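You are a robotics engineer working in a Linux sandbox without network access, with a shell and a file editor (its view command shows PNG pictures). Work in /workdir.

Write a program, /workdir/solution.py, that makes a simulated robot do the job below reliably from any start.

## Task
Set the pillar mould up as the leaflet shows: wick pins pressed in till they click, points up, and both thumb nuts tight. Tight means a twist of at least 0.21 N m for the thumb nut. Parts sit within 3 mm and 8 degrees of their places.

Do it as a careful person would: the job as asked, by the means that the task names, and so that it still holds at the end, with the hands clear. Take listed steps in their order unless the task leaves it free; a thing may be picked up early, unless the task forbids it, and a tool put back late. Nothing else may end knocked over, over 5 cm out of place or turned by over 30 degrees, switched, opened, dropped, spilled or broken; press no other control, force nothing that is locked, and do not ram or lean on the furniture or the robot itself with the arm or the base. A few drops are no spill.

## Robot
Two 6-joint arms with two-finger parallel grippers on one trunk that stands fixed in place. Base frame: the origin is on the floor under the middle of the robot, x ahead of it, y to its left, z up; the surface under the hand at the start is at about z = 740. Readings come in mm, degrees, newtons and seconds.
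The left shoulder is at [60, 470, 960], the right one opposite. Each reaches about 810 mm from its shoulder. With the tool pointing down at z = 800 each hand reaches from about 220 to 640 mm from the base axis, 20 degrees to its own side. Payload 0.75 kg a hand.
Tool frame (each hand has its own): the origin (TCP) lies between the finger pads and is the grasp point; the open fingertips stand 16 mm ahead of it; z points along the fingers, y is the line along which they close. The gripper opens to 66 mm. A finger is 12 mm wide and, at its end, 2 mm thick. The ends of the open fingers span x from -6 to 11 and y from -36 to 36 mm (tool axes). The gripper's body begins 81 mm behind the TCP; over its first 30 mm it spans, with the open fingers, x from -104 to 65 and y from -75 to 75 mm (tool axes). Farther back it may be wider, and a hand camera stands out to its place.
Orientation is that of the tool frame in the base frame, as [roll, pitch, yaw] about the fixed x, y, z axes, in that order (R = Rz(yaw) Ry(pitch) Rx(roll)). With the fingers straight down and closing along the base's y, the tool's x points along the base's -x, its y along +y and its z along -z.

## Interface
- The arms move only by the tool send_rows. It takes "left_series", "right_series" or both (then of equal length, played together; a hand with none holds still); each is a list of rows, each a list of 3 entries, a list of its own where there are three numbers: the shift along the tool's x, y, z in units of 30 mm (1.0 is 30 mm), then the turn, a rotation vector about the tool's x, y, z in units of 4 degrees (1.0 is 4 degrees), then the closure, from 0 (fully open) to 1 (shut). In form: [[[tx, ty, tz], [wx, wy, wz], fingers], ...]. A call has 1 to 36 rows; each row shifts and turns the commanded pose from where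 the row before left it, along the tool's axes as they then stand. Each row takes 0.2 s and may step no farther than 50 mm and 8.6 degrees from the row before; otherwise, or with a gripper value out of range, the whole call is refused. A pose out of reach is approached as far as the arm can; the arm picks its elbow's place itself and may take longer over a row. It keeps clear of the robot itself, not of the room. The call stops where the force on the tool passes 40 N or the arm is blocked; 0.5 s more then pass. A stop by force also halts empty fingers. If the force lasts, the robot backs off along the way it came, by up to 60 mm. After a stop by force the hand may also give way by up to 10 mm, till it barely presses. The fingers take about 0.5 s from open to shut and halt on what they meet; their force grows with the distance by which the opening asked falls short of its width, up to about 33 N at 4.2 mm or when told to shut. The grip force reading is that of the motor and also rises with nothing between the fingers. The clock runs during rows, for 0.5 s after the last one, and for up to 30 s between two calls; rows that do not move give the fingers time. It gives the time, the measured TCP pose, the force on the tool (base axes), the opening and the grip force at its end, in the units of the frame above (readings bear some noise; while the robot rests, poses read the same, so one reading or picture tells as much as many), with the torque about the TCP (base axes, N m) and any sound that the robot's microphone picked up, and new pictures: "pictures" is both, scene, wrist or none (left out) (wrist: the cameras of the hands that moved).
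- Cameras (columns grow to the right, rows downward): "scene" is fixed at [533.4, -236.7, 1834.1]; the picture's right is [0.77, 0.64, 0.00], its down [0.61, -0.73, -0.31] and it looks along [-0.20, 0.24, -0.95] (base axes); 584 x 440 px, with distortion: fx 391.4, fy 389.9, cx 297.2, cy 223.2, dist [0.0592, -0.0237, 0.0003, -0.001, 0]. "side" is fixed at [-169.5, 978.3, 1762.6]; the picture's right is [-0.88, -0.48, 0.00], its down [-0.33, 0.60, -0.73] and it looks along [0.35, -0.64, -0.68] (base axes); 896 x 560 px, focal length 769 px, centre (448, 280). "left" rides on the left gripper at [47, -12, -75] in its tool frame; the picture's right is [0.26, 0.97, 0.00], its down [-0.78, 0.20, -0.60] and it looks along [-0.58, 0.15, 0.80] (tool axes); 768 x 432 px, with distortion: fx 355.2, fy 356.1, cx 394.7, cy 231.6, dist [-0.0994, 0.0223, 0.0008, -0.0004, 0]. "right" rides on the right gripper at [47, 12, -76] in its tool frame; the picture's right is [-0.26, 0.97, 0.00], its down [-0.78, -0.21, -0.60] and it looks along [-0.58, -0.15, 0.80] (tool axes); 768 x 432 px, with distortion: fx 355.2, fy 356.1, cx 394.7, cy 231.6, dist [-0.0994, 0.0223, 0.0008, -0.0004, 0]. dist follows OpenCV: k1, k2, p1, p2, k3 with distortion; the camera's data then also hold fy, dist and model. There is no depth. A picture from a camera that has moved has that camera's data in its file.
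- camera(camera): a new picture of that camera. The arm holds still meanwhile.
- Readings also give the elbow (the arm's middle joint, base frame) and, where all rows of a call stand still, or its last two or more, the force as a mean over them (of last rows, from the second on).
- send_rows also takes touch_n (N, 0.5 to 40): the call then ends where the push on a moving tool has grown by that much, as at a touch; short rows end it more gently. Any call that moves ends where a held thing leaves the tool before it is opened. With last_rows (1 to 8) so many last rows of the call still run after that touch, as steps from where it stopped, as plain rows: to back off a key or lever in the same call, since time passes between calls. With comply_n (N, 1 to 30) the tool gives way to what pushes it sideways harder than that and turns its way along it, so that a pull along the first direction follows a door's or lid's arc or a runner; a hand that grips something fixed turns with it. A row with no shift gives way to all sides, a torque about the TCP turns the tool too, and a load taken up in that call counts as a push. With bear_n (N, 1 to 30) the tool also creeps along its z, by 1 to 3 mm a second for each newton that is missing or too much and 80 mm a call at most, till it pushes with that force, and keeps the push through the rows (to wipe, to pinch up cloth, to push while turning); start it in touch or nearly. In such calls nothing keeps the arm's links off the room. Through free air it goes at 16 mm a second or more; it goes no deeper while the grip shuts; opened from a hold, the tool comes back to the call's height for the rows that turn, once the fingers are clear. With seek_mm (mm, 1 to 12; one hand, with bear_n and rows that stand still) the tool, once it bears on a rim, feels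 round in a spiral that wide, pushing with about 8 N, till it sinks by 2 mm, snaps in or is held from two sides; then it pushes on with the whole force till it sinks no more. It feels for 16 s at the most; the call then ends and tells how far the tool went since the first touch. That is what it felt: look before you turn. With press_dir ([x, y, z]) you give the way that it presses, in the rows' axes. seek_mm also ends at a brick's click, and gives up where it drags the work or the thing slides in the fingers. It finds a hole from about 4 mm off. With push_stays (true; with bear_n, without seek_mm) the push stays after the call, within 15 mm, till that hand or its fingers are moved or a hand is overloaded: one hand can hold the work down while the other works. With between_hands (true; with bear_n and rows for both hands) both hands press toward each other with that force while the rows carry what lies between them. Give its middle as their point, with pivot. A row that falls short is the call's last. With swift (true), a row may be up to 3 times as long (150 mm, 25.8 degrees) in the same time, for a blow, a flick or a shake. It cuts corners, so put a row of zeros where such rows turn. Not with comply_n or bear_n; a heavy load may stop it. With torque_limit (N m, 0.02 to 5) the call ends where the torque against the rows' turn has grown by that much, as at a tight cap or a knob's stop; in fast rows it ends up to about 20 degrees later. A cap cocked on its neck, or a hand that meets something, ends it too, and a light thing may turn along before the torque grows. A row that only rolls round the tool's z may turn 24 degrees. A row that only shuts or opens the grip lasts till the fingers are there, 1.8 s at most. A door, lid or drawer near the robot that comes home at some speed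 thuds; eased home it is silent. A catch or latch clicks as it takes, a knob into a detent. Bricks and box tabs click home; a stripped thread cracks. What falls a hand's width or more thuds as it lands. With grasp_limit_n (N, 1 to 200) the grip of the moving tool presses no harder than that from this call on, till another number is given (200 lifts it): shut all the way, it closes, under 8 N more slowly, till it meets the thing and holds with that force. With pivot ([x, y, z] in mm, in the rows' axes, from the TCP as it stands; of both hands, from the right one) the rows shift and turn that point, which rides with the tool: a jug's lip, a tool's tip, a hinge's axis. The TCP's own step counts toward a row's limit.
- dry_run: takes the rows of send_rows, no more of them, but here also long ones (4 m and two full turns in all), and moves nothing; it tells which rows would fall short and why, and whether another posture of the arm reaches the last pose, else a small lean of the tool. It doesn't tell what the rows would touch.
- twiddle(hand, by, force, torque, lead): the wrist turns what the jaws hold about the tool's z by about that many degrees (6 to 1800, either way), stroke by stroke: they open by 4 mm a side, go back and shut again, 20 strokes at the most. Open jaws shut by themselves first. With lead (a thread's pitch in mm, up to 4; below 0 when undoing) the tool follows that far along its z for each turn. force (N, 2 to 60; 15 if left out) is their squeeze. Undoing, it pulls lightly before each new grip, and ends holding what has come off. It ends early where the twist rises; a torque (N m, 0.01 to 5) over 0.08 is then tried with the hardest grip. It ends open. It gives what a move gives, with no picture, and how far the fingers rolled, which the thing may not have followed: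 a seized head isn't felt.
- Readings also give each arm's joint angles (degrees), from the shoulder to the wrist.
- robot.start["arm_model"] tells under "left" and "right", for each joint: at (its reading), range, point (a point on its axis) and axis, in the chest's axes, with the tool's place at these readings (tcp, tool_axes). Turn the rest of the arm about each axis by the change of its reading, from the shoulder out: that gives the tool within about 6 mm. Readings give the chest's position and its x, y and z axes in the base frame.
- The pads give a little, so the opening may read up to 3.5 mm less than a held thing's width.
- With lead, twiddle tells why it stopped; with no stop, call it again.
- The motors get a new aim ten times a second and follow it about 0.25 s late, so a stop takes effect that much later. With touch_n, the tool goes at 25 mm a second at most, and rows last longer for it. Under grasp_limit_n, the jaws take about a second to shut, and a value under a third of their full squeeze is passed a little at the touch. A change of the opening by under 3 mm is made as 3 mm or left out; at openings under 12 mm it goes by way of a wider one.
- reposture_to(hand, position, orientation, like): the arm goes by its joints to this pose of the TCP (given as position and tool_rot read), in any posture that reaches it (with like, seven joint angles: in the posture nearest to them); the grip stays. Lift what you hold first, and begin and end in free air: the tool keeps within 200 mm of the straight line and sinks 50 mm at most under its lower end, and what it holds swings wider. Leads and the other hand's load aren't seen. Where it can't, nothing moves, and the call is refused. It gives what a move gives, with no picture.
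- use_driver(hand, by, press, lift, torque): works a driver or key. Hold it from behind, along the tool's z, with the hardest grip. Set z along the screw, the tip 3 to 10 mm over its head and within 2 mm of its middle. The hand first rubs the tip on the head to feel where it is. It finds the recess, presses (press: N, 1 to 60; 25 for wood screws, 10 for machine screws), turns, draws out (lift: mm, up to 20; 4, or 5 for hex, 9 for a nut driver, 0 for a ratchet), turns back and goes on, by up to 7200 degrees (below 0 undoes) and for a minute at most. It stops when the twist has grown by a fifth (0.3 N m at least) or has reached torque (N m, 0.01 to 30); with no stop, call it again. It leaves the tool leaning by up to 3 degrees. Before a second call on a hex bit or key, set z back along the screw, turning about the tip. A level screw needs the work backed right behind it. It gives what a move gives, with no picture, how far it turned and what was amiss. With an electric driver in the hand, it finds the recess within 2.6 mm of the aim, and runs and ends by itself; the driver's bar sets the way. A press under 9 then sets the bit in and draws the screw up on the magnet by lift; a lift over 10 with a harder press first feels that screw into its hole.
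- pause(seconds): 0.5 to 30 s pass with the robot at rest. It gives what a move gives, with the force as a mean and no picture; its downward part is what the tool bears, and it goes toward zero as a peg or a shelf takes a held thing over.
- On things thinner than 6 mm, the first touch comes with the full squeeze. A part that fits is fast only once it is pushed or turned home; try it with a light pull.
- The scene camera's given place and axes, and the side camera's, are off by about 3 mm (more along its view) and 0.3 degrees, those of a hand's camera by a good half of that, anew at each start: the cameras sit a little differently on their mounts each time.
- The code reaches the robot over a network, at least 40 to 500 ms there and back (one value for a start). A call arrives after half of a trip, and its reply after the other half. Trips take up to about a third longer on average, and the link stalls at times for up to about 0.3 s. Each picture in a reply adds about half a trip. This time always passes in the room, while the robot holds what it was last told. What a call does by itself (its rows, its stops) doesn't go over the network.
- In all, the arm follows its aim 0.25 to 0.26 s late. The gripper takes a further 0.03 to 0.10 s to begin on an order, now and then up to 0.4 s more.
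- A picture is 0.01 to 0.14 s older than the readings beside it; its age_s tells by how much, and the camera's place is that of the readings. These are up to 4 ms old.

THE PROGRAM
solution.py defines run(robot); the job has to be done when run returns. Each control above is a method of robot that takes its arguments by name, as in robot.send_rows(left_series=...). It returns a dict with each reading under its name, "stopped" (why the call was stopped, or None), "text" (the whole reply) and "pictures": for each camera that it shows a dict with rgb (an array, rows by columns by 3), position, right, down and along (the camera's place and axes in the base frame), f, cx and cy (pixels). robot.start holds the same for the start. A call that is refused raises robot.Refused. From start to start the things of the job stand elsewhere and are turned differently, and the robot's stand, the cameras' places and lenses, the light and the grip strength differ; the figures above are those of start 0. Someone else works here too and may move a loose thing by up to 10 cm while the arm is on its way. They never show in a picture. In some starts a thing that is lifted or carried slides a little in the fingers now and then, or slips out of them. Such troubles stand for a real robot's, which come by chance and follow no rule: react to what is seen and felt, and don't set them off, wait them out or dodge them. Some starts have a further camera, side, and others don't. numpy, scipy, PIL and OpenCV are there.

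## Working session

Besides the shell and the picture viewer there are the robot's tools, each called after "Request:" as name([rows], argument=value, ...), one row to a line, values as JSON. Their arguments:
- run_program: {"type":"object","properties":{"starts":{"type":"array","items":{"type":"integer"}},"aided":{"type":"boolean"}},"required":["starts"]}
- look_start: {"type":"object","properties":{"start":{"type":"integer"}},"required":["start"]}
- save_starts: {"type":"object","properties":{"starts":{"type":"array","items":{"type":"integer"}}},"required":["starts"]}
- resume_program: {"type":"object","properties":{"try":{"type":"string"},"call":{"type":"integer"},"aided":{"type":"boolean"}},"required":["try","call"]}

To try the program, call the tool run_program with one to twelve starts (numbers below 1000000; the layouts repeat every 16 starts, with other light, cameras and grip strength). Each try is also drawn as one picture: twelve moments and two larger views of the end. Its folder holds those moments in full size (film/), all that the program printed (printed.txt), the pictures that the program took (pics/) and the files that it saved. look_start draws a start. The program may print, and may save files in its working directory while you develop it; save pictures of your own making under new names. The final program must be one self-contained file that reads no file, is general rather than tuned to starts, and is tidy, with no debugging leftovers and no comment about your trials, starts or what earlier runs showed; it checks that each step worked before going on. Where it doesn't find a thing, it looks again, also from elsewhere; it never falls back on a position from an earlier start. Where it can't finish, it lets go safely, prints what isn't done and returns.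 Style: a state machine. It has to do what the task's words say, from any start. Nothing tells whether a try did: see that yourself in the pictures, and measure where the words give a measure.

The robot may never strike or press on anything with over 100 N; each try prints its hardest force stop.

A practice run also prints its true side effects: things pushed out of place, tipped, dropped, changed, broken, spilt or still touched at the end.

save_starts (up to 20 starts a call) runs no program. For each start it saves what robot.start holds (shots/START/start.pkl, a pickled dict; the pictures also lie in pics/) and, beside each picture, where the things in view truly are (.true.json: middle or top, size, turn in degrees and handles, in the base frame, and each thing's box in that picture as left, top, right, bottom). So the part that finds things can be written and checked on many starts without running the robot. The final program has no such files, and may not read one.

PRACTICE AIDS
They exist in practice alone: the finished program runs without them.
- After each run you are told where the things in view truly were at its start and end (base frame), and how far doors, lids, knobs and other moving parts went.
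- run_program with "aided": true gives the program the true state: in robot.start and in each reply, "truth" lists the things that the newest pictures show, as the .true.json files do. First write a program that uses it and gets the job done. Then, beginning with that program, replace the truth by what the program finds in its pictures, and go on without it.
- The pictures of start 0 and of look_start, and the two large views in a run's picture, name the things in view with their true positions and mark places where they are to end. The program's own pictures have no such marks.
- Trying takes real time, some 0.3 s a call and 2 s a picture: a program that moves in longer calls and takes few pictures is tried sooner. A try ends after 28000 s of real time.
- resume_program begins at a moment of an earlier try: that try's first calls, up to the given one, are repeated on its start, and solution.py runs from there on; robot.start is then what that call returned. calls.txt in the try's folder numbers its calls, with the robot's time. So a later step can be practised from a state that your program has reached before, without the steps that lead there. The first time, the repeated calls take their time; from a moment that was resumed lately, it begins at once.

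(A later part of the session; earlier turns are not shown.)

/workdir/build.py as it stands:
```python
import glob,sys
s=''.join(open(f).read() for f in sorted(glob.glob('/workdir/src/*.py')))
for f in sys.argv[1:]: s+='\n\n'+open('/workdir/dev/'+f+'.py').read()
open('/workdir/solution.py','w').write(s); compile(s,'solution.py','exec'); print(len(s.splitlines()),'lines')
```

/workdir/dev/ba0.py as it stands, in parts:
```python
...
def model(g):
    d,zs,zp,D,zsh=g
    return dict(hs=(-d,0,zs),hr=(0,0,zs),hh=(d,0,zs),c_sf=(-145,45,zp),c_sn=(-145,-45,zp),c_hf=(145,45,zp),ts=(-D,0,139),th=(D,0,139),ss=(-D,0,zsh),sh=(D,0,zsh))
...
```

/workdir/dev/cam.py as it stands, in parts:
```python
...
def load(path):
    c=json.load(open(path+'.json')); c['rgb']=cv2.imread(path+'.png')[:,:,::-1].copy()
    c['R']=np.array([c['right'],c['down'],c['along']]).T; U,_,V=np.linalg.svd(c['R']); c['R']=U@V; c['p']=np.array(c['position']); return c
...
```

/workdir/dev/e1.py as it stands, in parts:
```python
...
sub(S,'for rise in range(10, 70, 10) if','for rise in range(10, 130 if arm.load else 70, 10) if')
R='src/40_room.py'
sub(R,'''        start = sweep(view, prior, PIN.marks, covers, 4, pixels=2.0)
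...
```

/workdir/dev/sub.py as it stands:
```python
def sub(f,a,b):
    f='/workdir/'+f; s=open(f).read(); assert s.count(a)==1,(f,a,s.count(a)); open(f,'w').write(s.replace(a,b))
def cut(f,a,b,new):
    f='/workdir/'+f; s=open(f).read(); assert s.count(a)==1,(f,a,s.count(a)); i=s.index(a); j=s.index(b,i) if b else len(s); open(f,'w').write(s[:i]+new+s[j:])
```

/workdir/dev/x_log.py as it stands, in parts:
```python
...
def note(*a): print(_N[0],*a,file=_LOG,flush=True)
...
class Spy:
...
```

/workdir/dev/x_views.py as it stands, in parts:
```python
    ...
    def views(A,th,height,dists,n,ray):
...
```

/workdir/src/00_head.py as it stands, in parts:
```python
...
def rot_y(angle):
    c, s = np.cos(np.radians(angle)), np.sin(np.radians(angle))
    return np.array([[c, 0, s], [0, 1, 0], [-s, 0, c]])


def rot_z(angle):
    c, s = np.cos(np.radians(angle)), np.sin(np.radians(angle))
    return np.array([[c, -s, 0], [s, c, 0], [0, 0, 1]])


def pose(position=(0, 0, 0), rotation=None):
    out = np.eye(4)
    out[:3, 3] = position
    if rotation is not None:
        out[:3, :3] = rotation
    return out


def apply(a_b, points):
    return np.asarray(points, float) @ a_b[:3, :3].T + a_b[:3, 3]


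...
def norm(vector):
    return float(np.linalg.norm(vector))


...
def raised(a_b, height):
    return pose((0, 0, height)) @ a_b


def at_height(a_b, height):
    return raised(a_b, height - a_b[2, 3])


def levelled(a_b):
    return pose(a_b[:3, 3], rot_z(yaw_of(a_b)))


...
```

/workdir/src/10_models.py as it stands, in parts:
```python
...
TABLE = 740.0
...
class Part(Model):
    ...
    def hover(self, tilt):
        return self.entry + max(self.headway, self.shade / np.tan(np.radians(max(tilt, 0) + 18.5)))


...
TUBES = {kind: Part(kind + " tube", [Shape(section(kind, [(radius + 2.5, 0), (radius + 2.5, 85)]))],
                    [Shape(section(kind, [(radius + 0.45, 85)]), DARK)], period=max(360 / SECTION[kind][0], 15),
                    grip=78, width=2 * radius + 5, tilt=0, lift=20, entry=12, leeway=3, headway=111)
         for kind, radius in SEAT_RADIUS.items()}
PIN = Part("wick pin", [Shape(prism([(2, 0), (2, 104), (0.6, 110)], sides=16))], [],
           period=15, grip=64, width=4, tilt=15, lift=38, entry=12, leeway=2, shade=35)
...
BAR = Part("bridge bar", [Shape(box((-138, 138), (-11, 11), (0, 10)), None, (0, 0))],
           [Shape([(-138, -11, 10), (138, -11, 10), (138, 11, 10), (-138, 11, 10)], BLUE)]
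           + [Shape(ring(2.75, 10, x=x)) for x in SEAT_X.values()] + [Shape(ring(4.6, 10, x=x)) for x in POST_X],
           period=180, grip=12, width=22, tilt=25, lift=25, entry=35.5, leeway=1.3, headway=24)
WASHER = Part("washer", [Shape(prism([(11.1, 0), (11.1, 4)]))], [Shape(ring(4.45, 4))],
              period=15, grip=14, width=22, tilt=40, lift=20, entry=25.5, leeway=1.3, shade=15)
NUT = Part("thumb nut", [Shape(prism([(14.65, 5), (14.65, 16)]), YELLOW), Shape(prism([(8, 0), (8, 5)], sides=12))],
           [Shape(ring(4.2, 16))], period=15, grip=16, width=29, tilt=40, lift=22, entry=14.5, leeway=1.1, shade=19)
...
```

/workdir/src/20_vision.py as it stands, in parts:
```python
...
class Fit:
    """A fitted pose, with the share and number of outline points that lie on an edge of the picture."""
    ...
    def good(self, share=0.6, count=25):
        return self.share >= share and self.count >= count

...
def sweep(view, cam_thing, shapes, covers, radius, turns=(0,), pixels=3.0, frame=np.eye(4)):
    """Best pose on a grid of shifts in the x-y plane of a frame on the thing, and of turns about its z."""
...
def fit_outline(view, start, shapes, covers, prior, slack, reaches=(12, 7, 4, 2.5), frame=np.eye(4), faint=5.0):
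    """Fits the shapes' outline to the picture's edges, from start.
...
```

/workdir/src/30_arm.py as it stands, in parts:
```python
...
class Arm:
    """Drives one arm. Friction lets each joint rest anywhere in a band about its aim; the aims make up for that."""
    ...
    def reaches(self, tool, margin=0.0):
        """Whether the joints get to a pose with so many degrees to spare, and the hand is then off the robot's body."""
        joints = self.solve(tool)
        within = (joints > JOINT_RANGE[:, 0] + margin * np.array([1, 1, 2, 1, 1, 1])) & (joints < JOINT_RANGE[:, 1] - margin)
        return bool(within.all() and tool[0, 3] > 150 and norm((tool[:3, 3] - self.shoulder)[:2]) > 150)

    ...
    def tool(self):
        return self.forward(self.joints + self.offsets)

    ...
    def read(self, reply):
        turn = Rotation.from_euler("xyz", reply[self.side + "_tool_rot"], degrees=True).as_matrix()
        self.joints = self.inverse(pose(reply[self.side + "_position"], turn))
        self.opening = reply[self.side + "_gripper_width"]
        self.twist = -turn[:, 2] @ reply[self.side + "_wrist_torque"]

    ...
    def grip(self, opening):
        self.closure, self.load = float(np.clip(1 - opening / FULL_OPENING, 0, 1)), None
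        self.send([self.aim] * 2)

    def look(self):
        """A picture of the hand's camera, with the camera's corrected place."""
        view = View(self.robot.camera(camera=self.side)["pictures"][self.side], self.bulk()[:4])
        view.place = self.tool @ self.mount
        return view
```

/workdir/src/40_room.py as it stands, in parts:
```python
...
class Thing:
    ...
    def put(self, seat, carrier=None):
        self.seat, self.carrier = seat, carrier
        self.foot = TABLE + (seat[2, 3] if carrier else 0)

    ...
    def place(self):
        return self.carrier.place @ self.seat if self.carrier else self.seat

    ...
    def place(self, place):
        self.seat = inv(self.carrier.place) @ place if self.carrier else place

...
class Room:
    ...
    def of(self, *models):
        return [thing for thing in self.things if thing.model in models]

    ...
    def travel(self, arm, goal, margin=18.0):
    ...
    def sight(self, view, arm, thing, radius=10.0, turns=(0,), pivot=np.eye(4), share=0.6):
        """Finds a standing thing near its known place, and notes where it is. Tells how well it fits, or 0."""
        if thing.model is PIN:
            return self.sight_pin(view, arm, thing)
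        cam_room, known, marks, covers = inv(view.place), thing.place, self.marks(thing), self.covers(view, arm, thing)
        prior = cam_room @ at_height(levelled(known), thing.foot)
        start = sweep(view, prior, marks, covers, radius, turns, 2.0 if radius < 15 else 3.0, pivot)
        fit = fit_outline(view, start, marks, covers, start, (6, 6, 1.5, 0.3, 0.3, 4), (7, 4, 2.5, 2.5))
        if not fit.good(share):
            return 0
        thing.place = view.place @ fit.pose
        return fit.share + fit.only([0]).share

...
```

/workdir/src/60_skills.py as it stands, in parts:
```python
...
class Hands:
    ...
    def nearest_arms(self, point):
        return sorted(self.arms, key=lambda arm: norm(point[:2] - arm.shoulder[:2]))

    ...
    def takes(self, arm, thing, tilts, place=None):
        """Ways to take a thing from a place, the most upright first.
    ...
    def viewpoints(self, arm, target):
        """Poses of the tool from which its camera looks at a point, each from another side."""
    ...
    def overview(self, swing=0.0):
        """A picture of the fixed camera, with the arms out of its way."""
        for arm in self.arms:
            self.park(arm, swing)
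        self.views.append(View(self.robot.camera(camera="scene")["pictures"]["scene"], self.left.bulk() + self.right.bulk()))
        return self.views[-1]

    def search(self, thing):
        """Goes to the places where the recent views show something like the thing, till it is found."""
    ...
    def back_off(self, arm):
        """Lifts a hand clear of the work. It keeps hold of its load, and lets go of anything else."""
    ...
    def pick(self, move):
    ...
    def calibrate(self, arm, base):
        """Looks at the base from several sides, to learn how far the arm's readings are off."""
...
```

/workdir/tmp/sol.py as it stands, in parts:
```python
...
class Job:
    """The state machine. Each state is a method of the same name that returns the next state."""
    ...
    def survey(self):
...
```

View /workdir/tmp/a.png

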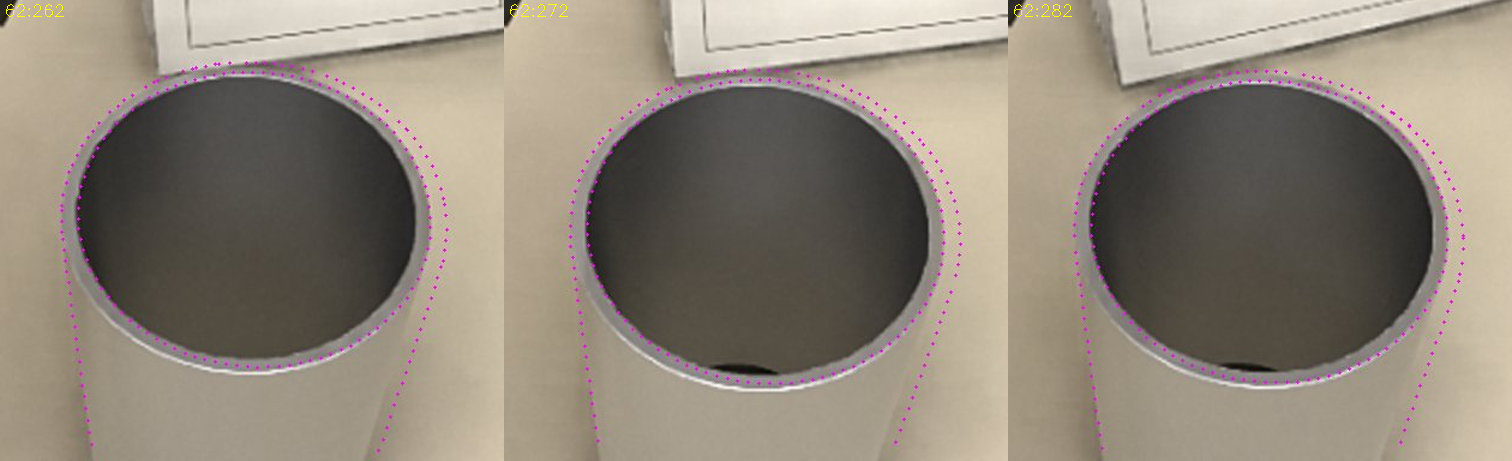

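```bash
cd /workdir/dev && cat > /tmp/e.py <<'EOF'
from sub import *
sub('src/40_room.py','''        prior = cam_room @ at_height(levelled(known), thing.foot)
        start = sweep(view, prior, marks, covers, radius, turns, 2.0 if radius < 15 else 3.0, pivot)
        fit = fit_outline(view, start, marks, covers, start, (6, 6, 1.5, 0.3, 0.3, 4), (7, 4, 2.5, 2.5))
        if not fit.good(share):
''','''        fit = Fit(known)
        for rise in (0, -4, 4):
            prior = cam_room @ at_height(levelled(known), thing.foot + rise)
            start = sweep(view, prior, marks, covers, radius, turns, 2.0 if radius < 15 else 3.0, pivot)
            other = fit_outline(view, start, marks, covers, start, (6, 6, 1.5, 0.3, 0.3, 4), (7, 4, 2.5, 2.5))
            fit = other if other.good(fit.share + 0.05) else fit
            if fit.good(0.88):
                break
        if not fit.good(share):
''')
EOF
python3 -c "exec(open('/tmp/e.py').read())"; cat x_setup.py x_layouts.py | head -60; cat ../shots/0/pics/*scene*.true.json | head -c 1500; cat mock.py m.sh
```

```text
M={'mould base':BASE,'parts board':BOARD,'pin block':BLOCK,'leaflet':LEAFLET}
M.update({k+' mould tube':v for k,v in TUBES.items()})
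def fill(room,lay):
    for n,x,y,z,a in lay:
        if n in M: next(t for t in room.inventory if t.model is M[n]).put(pose((x,y,z),rot_z(a)))
    c=np.vstack([apply(t.place,t.model.solids[0].corners)[:,:2] for t in room.things]); room.bounds=np.array([c.min(0),c.max(0)])
def setup(robot):
    H=Hands(Spy(robot)); seen=[t for t in robot.start['truth']]
    lay=max(LAYOUTS.values(),key=lambda L:sum((t['name'],t['centre'][0],t['centre'][1]) in [l[:3] for l in L] for t in seen))
    fill(H.room,lay)
    for A in H.arms: H.park(A)
    return H,H.room.of
LAYOUTS={0: [('mould base', 379.0, 114.0, 740.0, 172.0), ('square mould tube', 425.0, 449.0, 740.0, -119.0), ('round mould tube', 298.0, 496.0, 740.0, -5.0), ('hexagonal mould tube', 295.0, 298.0, 740.0, -42.0), ('bridge bar', 421.0, -274.0, 766.0, -112.0), ('washer', 372.0, -167.0, 762.0, -112.0), ('washer', 352.0, -218.0, 762.0, -112.0), ('wick pin', 509.0, 378.0, 748.0, -93.0), ('wick pin', 506.0, 328.0, 748.0, -93.0), ('wick pin', 504.0, 279.0, 748.0, -93.0), ('thumb nut', 332.0, -268.0, 762.0, -112.0), ('thumb nut', 312.0, -318.0, 762.0, -112.0), ('parts board', 379.0, -258.0, 740.0, -112.0), ('pin block', 508.0, 329.0, 740.0, -93.0), ('leaflet', 660, 65, 740.0, -90)], 1: [('mould base', 536.0, 4.0, 740.0, 60.0), ('square mould tube', 433.0, 254.0, 740.0, -42.0), ('round mould tube', 527.0, 290.0, 740.0, 134.0), ('hexagonal mould tube', 370.0, -103.0, 740.0, 150.0), ('bridge bar', 579.0, -401.0, 766.0, -115.0), ('washer', 536.0, -292.0, 762.0, -115.0), ('washer', 514.0, -341.0, 762.0, -115.0), ('wick pin', 640.0, 343.0, 748.0, -100.0), ('wick pin', 631.0, 294.0, 748.0, -100.0), ('wick pin', 622.0, 245.0, 748.0, -100.0), ('thumb nut', 491.0, -390.0, 762.0, -115.0), ('thumb nut', 468.0, -439.0, 762.0, -115.0), ('parts board',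 539.0, -382.0, 740.0, -115.0), ('pin block', 633.0, 295.0, 740.0, -100.0), ('leaflet', 792, -78, 740.0, -87)], 2: [('mould base', 396.0, 19.0, 740.0, -79.0), ('square mould tube', 350.0, 318.0, 740.0, 143.0), ('round mould tube', 474.0, 443.0, 740.0, 93.0), ('hexagonal mould tube', 514.0, 101.0, 740.0, 15.0), ('bridge bar', 493.0, -321.0, 766.0, -96.0), ('washer', 417.0, -231.0, 762.0, -96.0), ('washer', 411.0, -285.0, 762.0, -96.0), ('wick pin', 490.0, 342.0, 748.0, -77.0), ('wick pin', 502.0, 294.0, 748.0, -77.0), ('wick pin', 513.0, 245.0, 748.0, -77.0), ('thumb nut', 405.0, -339.0, 762.0, -96.0), ('thumb nut', 399.0, -392.0, 762.0, -96.0), ('pin block', 503.0, 295.0, 740.0, -77.0), ('parts board', 448.0, -316.0, 740.0, -96.0), ('leaflet', 817, 2, 740.0, -77)], 3: [('mould base', 503.0, 67.0, 740.0, 24.0), ('square mould tube', 401.0, 316.0, 740.0, -86.0), ('round mould tube', 394.0, 245.0, 740.0, 160.0), ('hexagonal mould tube', 621.0, 403.0, 740.0, 159.0), ('bridge bar', 469.0, -293.0, 766.0, -109.0), ('washer', 414.0, -189.0, 762.0, -109.0), ('washer', 397.0, -241.0, 762.0, -109.0), ('wick pin', 508.0, 403.0, 748.0, -78.0), ('wick pin', 519.0, 355.0, 748.0, -78.0), ('wick pin', 529.0, 306.0, 748.0, -78.0), ('thumb nut', 380.0, -292.0, 762.0, -109.0), ('thumb nut', 362.0, -343.0, 762.0, -109.0), ('pin block', 520.0, 356.0, 740.0, -78.0), ('parts board', 426.0, -279.0, 740.0, -109.0), ('leaflet', 801, 37, 740.0, -98)], 4: [('mould base', 534.0, 126.0, 740.0, 141.0), ('square mould tube', 798.0, 329.0, 740.0, 111.0), ('round mould tube', 465.0, 388.0, 740.0, -55.0), ('hexagonal mould tube', 567.0, 301.0, 740.0, -104.0), ('bridge bar', 544.0, -231.0, 766.0, -110.0), ('washer', 493.0, -126.0, 762.0, -110.0), ('washer', 474.0, -177.0, 762.0, -110.0), ('wick pin', 615.0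, 511.0, 748.0, -99.0), ('wick pin', 606.0, 461.0, 748.0, -99.0), ('wick pin', 598.0, 412.0, 748.0, -99.0), ('thumb nut', 455.0, -227.0, 762.0, -110.0), ('thumb nut', 436.0, -278.0, 762.0, -110.0), ('parts board', 502.0, -216.0, 740.0, -110.0), ('pin block', 608.0, 462.0, 740.0, -99.0), ('leaflet', 853, 12, 740.0, -98)], 5: [('mould base', 504.0, -36.0, 740.0, -178.0), ('square mould tube', 687.0, 214.0, 740.0, 17.0), ('round mould tube', 382.0, 150.0, 740.0, -36.0), ('hexagonal mould tube', 458.0, 430.0, 740.0, 111.0), ('bridge bar', 528.0, -245.0, 766.0, -71.0), ('washer', 421.0, -197.0, 762.0, -71.0), ('washer', 439.0, -248.0, 762.0, -71.0), ('wick pin', 536.0, 317.0, 748.0, -85.0), ('wick pin', 540.0, 268.0, 748.0, -85.0), ('wick pin', 545.0, 218.0, 748.0, -85.0), ('thumb nut', 457.0, -299.0, 762.0, -71.0), ('thumb nut', 475.0, -350.0, 762.0, -71.0), ('pin block', 542.0, 268.0, 740.0, -85.0), ('parts board', 486.0, -260.0, 740.0, -71.0), ('leaflet', 803, -55, 740.0, -80)], 6: [('mould base', 527.0, -127.0, 740.0, -83.0), ('square mould tube', 397.0, 65.0, 740.0, -94.0), ('round mould tube', 521.0, 96.0, 740.0, -42.0), ('hexagonal mould tube', 392.0, -58.0, 740.0, 67.0), ('bridge bar', 587.0, -468.0, 766.0, -113.0), ('washer', 540.0, -361.0, 762.0, -113.0), ('washer', 519.0, -410.0, 762.0, -113.0), ('wick pin', 585.0, 292.0, 748.0, -99.0), ('wick pin', 577.0, 243.0, 748.0, -99.0), ('wick pin', 569.0, 194.0, 748.0, -99.0), ('thumb nut', 498.0, -460.0, 762.0, -113.0), ('thumb nut', 477.0, -510.0, 762.0, -113.0), ('parts board', 546.0, -451.0, 740.0, -113.0), ('pin block', 579.0, 243.0, 740.0, -99.0), ('leaflet', 803, -83, 740.0, -90)], 7: [('mould base', 363.0, -176.0, 740.0, -12.0), ('square mould tube', 275.0, -4.0, 740.0, 62.0), ('round mould tube', 248.0, 365.0, 740.0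, -74.0), ('hexagonal mould tube', 467.0, -5.0, 740.0, -89.0), ('bridge bar', 396.0, -424.0, 766.0, -75.0), ('washer', 293.0, -367.0, 762.0, -75.0), ('washer', 307.0, -420.0, 762.0, -75.0), ('wick pin', 392.0, 224.0, 748.0, -109.0), ('wick pin', 375.0, 177.0, 748.0, -109.0), ('wick pin', 359.0, 130.0, 748.0, -109.0), ('thumb nut', 320.0, -472.0, 762.0, -75.0), ('thumb nut', 334.0, -524.0, 762.0, -75.0), ('pin block', 377.0, 177.0, 740.0, -109.0), ('parts board', 352.0, -436.0, 740.0, -75.0), ('leaflet', 709, -115, 740.0, -104)], 8: [('mould base', 532.0, 41.0, 740.0, -55.0), ('square mould tube', 361.0, 484.0, 740.0, 159.0), ('round mould tube', 408.0, 392.0, 740.0, -71.0), ('hexagonal mould tube', 417.0, 274.0, 740.0, 11.0), ('bridge bar', 504.0, -257.0, 766.0, -98.0), ('washer', 431.0, -166.0, 762.0, -98.0), ('washer', 423.0, -219.0, 762.0, -98.0), ('wick pin', 571.0, 342.0, 748.0, -95.0), ('wick pin', 566.0, 292.0, 748.0, -95.0), ('wick pin', 561.0, 242.0, 748.0, -95.0), ('thumb nut', 416.0, -273.0, 762.0, -98.0), ('thumb nut', 409.0, -326.0, 762.0, -98.0), ('pin block', 567.0, 293.0, 740.0, -95.0), ('parts board', 459.0, -251.0, 740.0, -98.0), ('leaflet', 782, 25, 740.0, -88)], 9: [('mould base', 300.0, 229.0, 740.0, -92.0), ('square mould tube', 505.0, 158.0, 740.0, 72.0), ('round mould tube', 540.0, 518.0, 740.0, -49.0), ('hexagonal mould tube', 322.0, 13.0, 740.0, -37.0), ('bridge bar', 415.0, -283.0, 766.0, -113.0), ('washer', 368.0, -176.0, 762.0, -113.0), ('washer', 347.0, -226.0, 762.0, -113.0), ('wick pin', 397.0, 274.0, 748.0, -82.0), ('wick pin', 404.0, 224.0, 748.0, -82.0), ('wick pin', 411.0, 175.0, 748.0, -82.0), ('thumb nut', 326.0, -275.0, 762.0, -113.0), ('thumb nut', 305.0, -325.0, 762.0, -113.0), ('pin block', 406.0, 225.0, 740.0, -82.0), ('parts board',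 374.0, -266.0, 740.0, -113.0), ('leaflet', 735, 78, 740.0, -85)], 10: [('mould base', 510.0, 24.0, 740.0, -111.0), ('square mould tube', 621.0, 367.0, 740.0, 70.0), ('round mould tube', 342.0, 195.0, 740.0, -104.0), ('hexagonal mould tube', 371.0, -118.0, 740.0, 14.0), ('bridge bar', 520.0, -312.0, 766.0, -87.0), ('washer', 431.0, -235.0, 762.0, -87.0), ('washer', 433.0, -289.0, 762.0, -87.0), ('wick pin', 491.0, 371.0, 748.0, -124.0), ('wick pin', 463.0, 329.0, 748.0, -124.0), ('wick pin', 435.0, 288.0, 748.0, -124.0), ('thumb nut', 436.0, -343.0, 762.0, -87.0), ('thumb nut', 438.0, -397.0, 762.0, -87.0), ('parts board', 475.0, -314.0, 740.0, -87.0), ('pin block', 465.0, 329.0, 740.0, -124.0), ('leaflet', 770, 44, 740.0, -101)], 11: [('mould base', 401.0, -17.0, 740.0, -127.0), ('square mould tube', 355.0, 177.0, 740.0, -87.0), ('round mould tube', 392.0, 380.0, 740.0, 70.0), ('hexagonal mould tube', 523.0, 413.0, 740.0, -117.0), ('bridge bar', 450.0, -363.0, 766.0, -78.0), ('washer', 350.0, -301.0, 762.0, -78.0), ('washer', 361.0, -354.0, 762.0, -78.0), ('wick pin', 610.0, 284.0, 748.0, -102.0), ('wick pin', 600.0, 235.0, 748.0, -102.0), ('wick pin', 589.0, 186.0, 748.0, -102.0), ('thumb nut', 372.0, -407.0, 762.0, -78.0), ('thumb nut', 383.0, -460.0, 762.0, -78.0), ('parts board', 406.0, -372.0, 740.0, -78.0), ('pin block', 601.6666666666666, 235.0, 740, -102.0), ('leaflet', 662, -170, 740.0, -85)], 12: [('mould base', 538.0, -116.0, 740.0, 166.0), ('square mould tube', 582.0, 411.0, 740.0, 101.0), ('round mould tube', 428.0, 70.0, 740.0, 8.0), ('hexagonal mould tube', 375.0, 229.0, 740.0, 5.0), ('bridge bar', 591.0, -403.0, 766.0, -82.0), ('washer', 496.0, -334.0, 762.0, -82.0), ('washer', 503.0, -387.0, 762.0, -82.0), ('wick pin', 479.0, 295.0, 748.0, -53.0), ('wick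 pin', 509.0, 255.0, 748.0, -53.0), ('wick pin', 539.0, 215.0, 748.0, -53.0), ('thumb nut', 511.0, -441.0, 762.0, -82.0), ('thumb nut', 518.0, -494.0, 762.0, -82.0), ('pin block', 510.0, 257.0, 740.0, -53.0), ('parts board', 547.0, -409.0, 740.0, -82.0), ('leaflet', 866, -25, 740.0, -86)], 13: [('mould base', 512.0, 83.0, 740.0, 104.0), ('square mould tube', 665.0, 533.0, 740.0, -32.0), ('round mould tube', 412.0, 504.0, 740.0, 151.0), ('hexagonal mould tube', 371.0, 250.0, 740.0, 71.0), ('bridge bar', 563.0, -268.0, 766.0, -78.0), ('washer', 463.0, -206.0, 762.0, -78.0), ('washer', 475.0, -259.0, 762.0, -78.0), ('wick pin', 483.0, 396.0, 748.0, -100.0), ('wick pin', 475.0, 346.0, 748.0, -100.0), ('wick pin', 466.0, 297.0, 748.0, -100.0), ('thumb nut', 486.0, -312.0, 762.0, -78.0), ('thumb nut', 497.0, -365.0, 762.0, -78.0), ('pin block', 476.0, 347.0, 740.0, -100.0), ('parts board', 519.0, -277.0, 740.0, -78.0), ('leaflet', 760, 107, 740.0, -100)], 14: [('mould base', 314.0, -169.0, 740.0, 97.0), ('square mould tube', 434.0, 11.0, 740.0, -178.0), ('round mould tube', 563.0, 76.0, 740.0, -54.0), ('hexagonal mould tube', 288.0, 329.0, 740.0, -97.0), ('bridge bar', 552.0, -330.0, 766.0, -99.0), ('washer', 481.0, -236.0, 762.0, -99.0), ('washer', 473.0, -290.0, 762.0, -99.0), ('wick pin', 537.0, 304.0, 748.0, -86.0), ('wick pin', 540.0, 254.0, 748.0, -86.0), ('wick pin', 543.0, 204.0, 748.0, -86.0), ('thumb nut', 464.0, -343.0, 762.0, -99.0), ('thumb nut', 456.0, -396.0, 762.0, -99.0), ('pin block', 541.0, 255.0, 740.0, -86.0), ('parts board', 508.0, -323.0, 740.0, -99.0), ('leaflet', 747, -157, 740.0, -94)], 15: [('mould base', 353.0, 91.0, 740.0, -74.0), ('square mould tube', 554.0, 524.0, 740.0, 88.0), ('round mould tube', 686.0, 318.0, 740.0, -11.0), ('hexagonal mould tube',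 560.0, 175.0, 740.0, 160.0), ('bridge bar', 542.0, -216.0, 766.0, -103.0), ('washer', 478.0, -118.0, 762.0, -103.0), ('washer', 465.0, -171.0, 762.0, -103.0), ('wick pin', 470.0, 428.0, 748.0, -107.0), ('wick pin', 455.0, 380.0, 748.0, -107.0), ('wick pin', 440.0, 332.0, 748.0, -107.0), ('thumb nut', 453.0, -223.0, 762.0, -103.0), ('thumb nut', 440.0, -276.0, 762.0, -103.0), ('pin block', 457.0, 380.0, 740.0, -107.0), ('parts board', 498.0, -206.0, 740.0, -103.0), ('leaflet', 748, -6, 740.0, -80)]}
EDGES={0: 212, 1: 333, 2: 290, 3: 285, 4: 334, 5: 337, 6: 336, 7: 202, 8: 283, 9: 238, 10: 284, 11: 237, 12: 335, 13: 292, 14: 235, 15: 236}
{"time_s": 0.0, "things": [{"name": "mould base", "centre": [379.0, 114.0, 809.0], "size": [290.0, 90.0, 139.0], "yaw": 172.0, "tilt": 0, "foot_top_z": [740.0, 879.0], "box": [296, 170, 382, 265]}, {"name": "square mould tube", "centre": [425.0, 449.0, 782.0], "size": [43.0, 43.0, 85.0], "yaw": -119.0, "tilt": 0, "foot_top_z": [740.0, 825.0], "box": [404, 127, 432, 158]}, {"name": "round mould tube", "centre": [298.0, 496.0, 782.0], "size": [49.0, 49.0, 85.0], "yaw": -5.0, "tilt": 0, "foot_top_z": [740.0, 825.0], "box": [381, 94, 403, 124]}, {"name": "hexagonal mould tube", "centre": [295.0, 298.0, 782.0], "size": [47.0, 54.0, 85.0], "yaw": -42.0, "tilt": 0, "foot_top_z": [740.0, 825.0], "box": [341, 139, 362, 167]}, {"name": "bridge bar", "centre": [421.0, -274.0, 771.0], "size": [276.0, 22.0, 10.0], "yaw": -112.0, "tilt": 0, "foot_top_z": [766.0, 776.0], "box": [206, 305, 305, 366]}, {"name": "washer", "centre": [372.0, -167.0, 764.0], "size": [22.0, 22.0, 4.0], "yaw": -112.0, "tilt": 0, "foot_top_z": [762.0, 766.0], "box": [266, 287, 274, 295]}, {"name": "washer", "centre": [352.0, -218.0, 764.0], "size": [22.0, 22.0, 4.0], "yaw": -112.0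, "tilt": 0, "foot_top_z": [762.0, 766.0], "box": [248, 296, 256, 305]}, {"name": "wick pin", "centre": [509.0, 378.0, 803.0], "size": [4.0, 4.0, 110.0], "yaw": -93.0, "tilt": 2, "foot_top_z": [748.0, 858.0], "box": [426, 164, 436, 178]}, {"name": "wick pin", "centre": [506.0, 328.0, 803.0], "size": [4.0, 4.0, 110.0], "yaw": -93.0, "tilt": # offline run of the whole job with ideal skills: tests the planning only
from lib import *
import sol
class R:
    start=pickle.load(open('/workdir/shots/0/start.pkl','rb'))
    class Refused(Exception): pass
def follow(s,path,learn=True):
    for j in path:
        if np.any((j<JOINT_RANGE[:,0])|(j>JOINT_RANGE[:,1])): raise Trouble('range %s %s'%(sys._getframe(2).f_code.co_name,j.round()))
    s.joints=np.array(path[-1]); s.aim=s.joints.copy()
def grip(s,o): s.load=None; s.opening=o or 20
Arm.follow=follow; Arm.grip=grip; Arm.press=lambda s,*a:None; Arm.look=lambda s:None; Arm.holds=lambda s,w:setattr(s,'opening',w) or True
def roll(s,a,*x,**k): s.joints=s.joints+np.r_[np.zeros(5),s.mirror*a]; s.twist=0.5; return False
Arm.roll=roll; Arm.settle=lambda s,g,*a,**k:follow(s,[s.solve(g)]); Arm.line_up=lambda *a:None
Hands.sight=lambda *a,**k:None; Hands.check_hold=lambda *a,**k:None; Hands.click=lambda *a:True; Room.refine=lambda *a:None; Hands.probe=lambda s,a,d:a.settle(d@inv(a.hold)) or 5
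def sight(s,view,arm,th,**k):
    if 'pivot' in k: th.place=th.place@k['pivot']@pose(np.r_[rng.normal(0,2,2),0],rot_z(rng.normal(0,3)))@inv(k['pivot'])
    return True
Room.sight=sight
def survey(s):
    fill(s.room,[(n,x+rng.normal(0,2),y+rng.normal(0,2),z,a+rng.normal(0,1)) for n,x,y,z,a in LAYOUTS[N]]); s.base=s.room.of(BASE)[0]; s.room.bounds[0]=(EDGES[N],-550); s.room.bounds[1,1]=max(550,s.room.bounds[1,1])
    for a in s.hands.arms: a.offsets=rng.normal(0,1,6)*OFFSET_SPREAD*0.7; a.joints=a.solve(rest_pose(a)); out.append('v%d'%len(list(s.hands.viewpoints(a,s.base.position+(0,0,30)))))
    return State.CHOOSE
Job.survey=survey; Job.recover=lambda s:State.FINISH
ch=Job.choose
def choose(s):
    s.choices_left=min(s.choices_left,32)
    r=ch(s)
    if r is State.PULL: out.append('P%d/%d/%d'%s.next_pull)
    if r is State.PICK: out.append(s.move.arm.side[0].upper()+s.move.thing.model.name.replace('wick ','').replace('bridge ','').replace('thumb ','')[:3]+'%d'%round(np.degrees(np.arccos(-s.move.take[2,2])))+('' if s.site else '>%d,%d'%tuple(s.spot[:2,3])))
    if r is State.TIGHTEN: out.append('T')
    return r
Job.choose=choose; sol.print=lambda *a:out.append('\n   !!'+' '.join(a)[:90] if 'is set up' not in a[0] else 'OK')
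if __name__=='__main__':
  for n in map(int,sys.argv[1:]):
    N=n%16; rng=np.random.default_rng(n); out=[]; t0=time.time(); J=Job(R); J.run(); print(n,'%ds'%(time.time()-t0),*out,np.r_[J.base.position[:2],yaw_of(J.base.place)].round(),flush=True)
#!/bin/bash
# m.sh first last : mock runs on two processes
cd /workdir/dev; python3 mock.py $(seq $1 2 $2) > ../tmp/m1.txt 2>&1 & sleep 3; python3 mock.py $(seq $(($1+1)) 2 $2) > ../tmp/m2.txt 2>&1; wait; cat ../tmp/m1.txt ../tmp/m2.txt | grep -v "Not done" | sed 's/ v5 v5//; s/Lpin0 Lpin0 Lpin0/pins/; s/Lsqu0 Lrou0 Lhex0/tubes/' | cut -c1-330
```

```bash
cd /workdir && cat > dev/x_drop.py <<'EOF'
# data collection: drops parts on their way, and saves views with the truth
_DROP={'row':None}; _sr=Arm.send_rows
def _send_rows(s,rows,**o):
    k=_DROP['row']
    if k is None or not s.load: return _sr(s,rows,**o)
    k=int(k*len(rows)); _DROP['row']=None
    rows=[r[:2]+[float(np.clip(1-(s.load.model.width+5)/66,0,1))] if k<=i<k+2 else r for i,r in enumerate(rows+[[[0,0,0],[0,0,0],1.0]]*5)][:k+5]
    return _sr(s,rows,**o)
Arm.send_rows=_send_rows
def pack(v): return dict(rgb=cv2.imencode('.png',v.rgb.astype(np.uint8))[1],focal=v.focal,middle=v.middle,dist=v.dist,place=v.place,robot_parts=v.robot_parts)
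def run(robot):
    J=Job(Spy(robot)); H=J.hands; R=J.room; rng=np.random.default_rng(int(abs(robot.start['left_position'][0]*10)+np.sum(robot.start['pictures']['scene']['rgb'])))
    J.survey(); J.calibrate(); J.search()
    todo=R.of(PIN)+list(rng.permutation(R.of(*TUBES.values())))[:2]+R.of(BAR)+R.of(WASHER)+R.of(NUT)
    for n,th in enumerate(todo):
        try:
            site=rng.choice([s for st in J.steps for s in st if s.part is th.model])
            arm=H.nearest_arms(th.position)[0]; mv=next(H.takes(arm,th,(0,10,20,30,40)),None)
            if mv is None: continue
            H.pick(mv)
            goal=raised(R.base.place@site.seat,th.model.hover(0))[:3,3]
            for f in np.linspace(1,0,11):
                g=pose(np.r_[(th.position+(goal-th.position)*f)[:2],goal[2]]+arm.tool[:3,3]-(arm.tool@arm.hold)[:3,3],arm.tool[:3,:3])
                if arm.reaches(g,2): break
            a=arm.tool@arm.hold; _DROP['row']=rng.uniform(0,0.9)
            try: H.travel(arm,g)
            except Trouble as t: note('##',t)
            b=arm.tool@arm.hold; arm.load=None; was=th.place; th.put(None); arm.grip(66); views=[]; T=[]
            target=np.r_[(a[:2,3]+2*b[:2,3])/3,TABLE]
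            for goal in list(H.viewpoints(arm,target)):
                H.travel(arm,goal); views.append(pack(arm.look())); T+=_STATE['truth']
            views.append(pack(H.overview())); T+=_STATE['truth']
            T=[t for t in T if th.model.name.split()[0] in t['name'] and (th.model is not BAR or 'bar' in t['name']) and all(norm(np.array(t['centre'])-apply(o.place,(0,0,o.model.height/2)))>9 for o in R.of(th.model))]
            t=T[-1] if T else None
            pickle.dump(dict(views=views,name=th.model.name,a=a,b=b,was=was,truth=t,side=arm.side,mount=arm.mount,offsets=arm.offsets,bounds=R.bounds,things=[(o.model.name,o.place) for o in R.things]),open('drop_%02d.pkl'%n,'wb'))
            note('## drop',th.model.name,a[:3,3].round(),b[:3,3].round(),t and (t['centre'],t['yaw'],t['tilt'],t['foot_top_z']))
            if t and t['centre'][2]>700:
                turn=rot_z(t['yaw'])@rot_y(t['tilt']); th.put(pose(np.array(t['centre'])-turn[:,2]*th.model.height/2,turn))
        except (Trouble,robot.Refused) as t:
            note('## !!',t); _DROP['row']=None
            for arm in H.arms: H.back_off(arm)
EOF
python3 build.py x_log x_drop
```

```text
1935 lines
```

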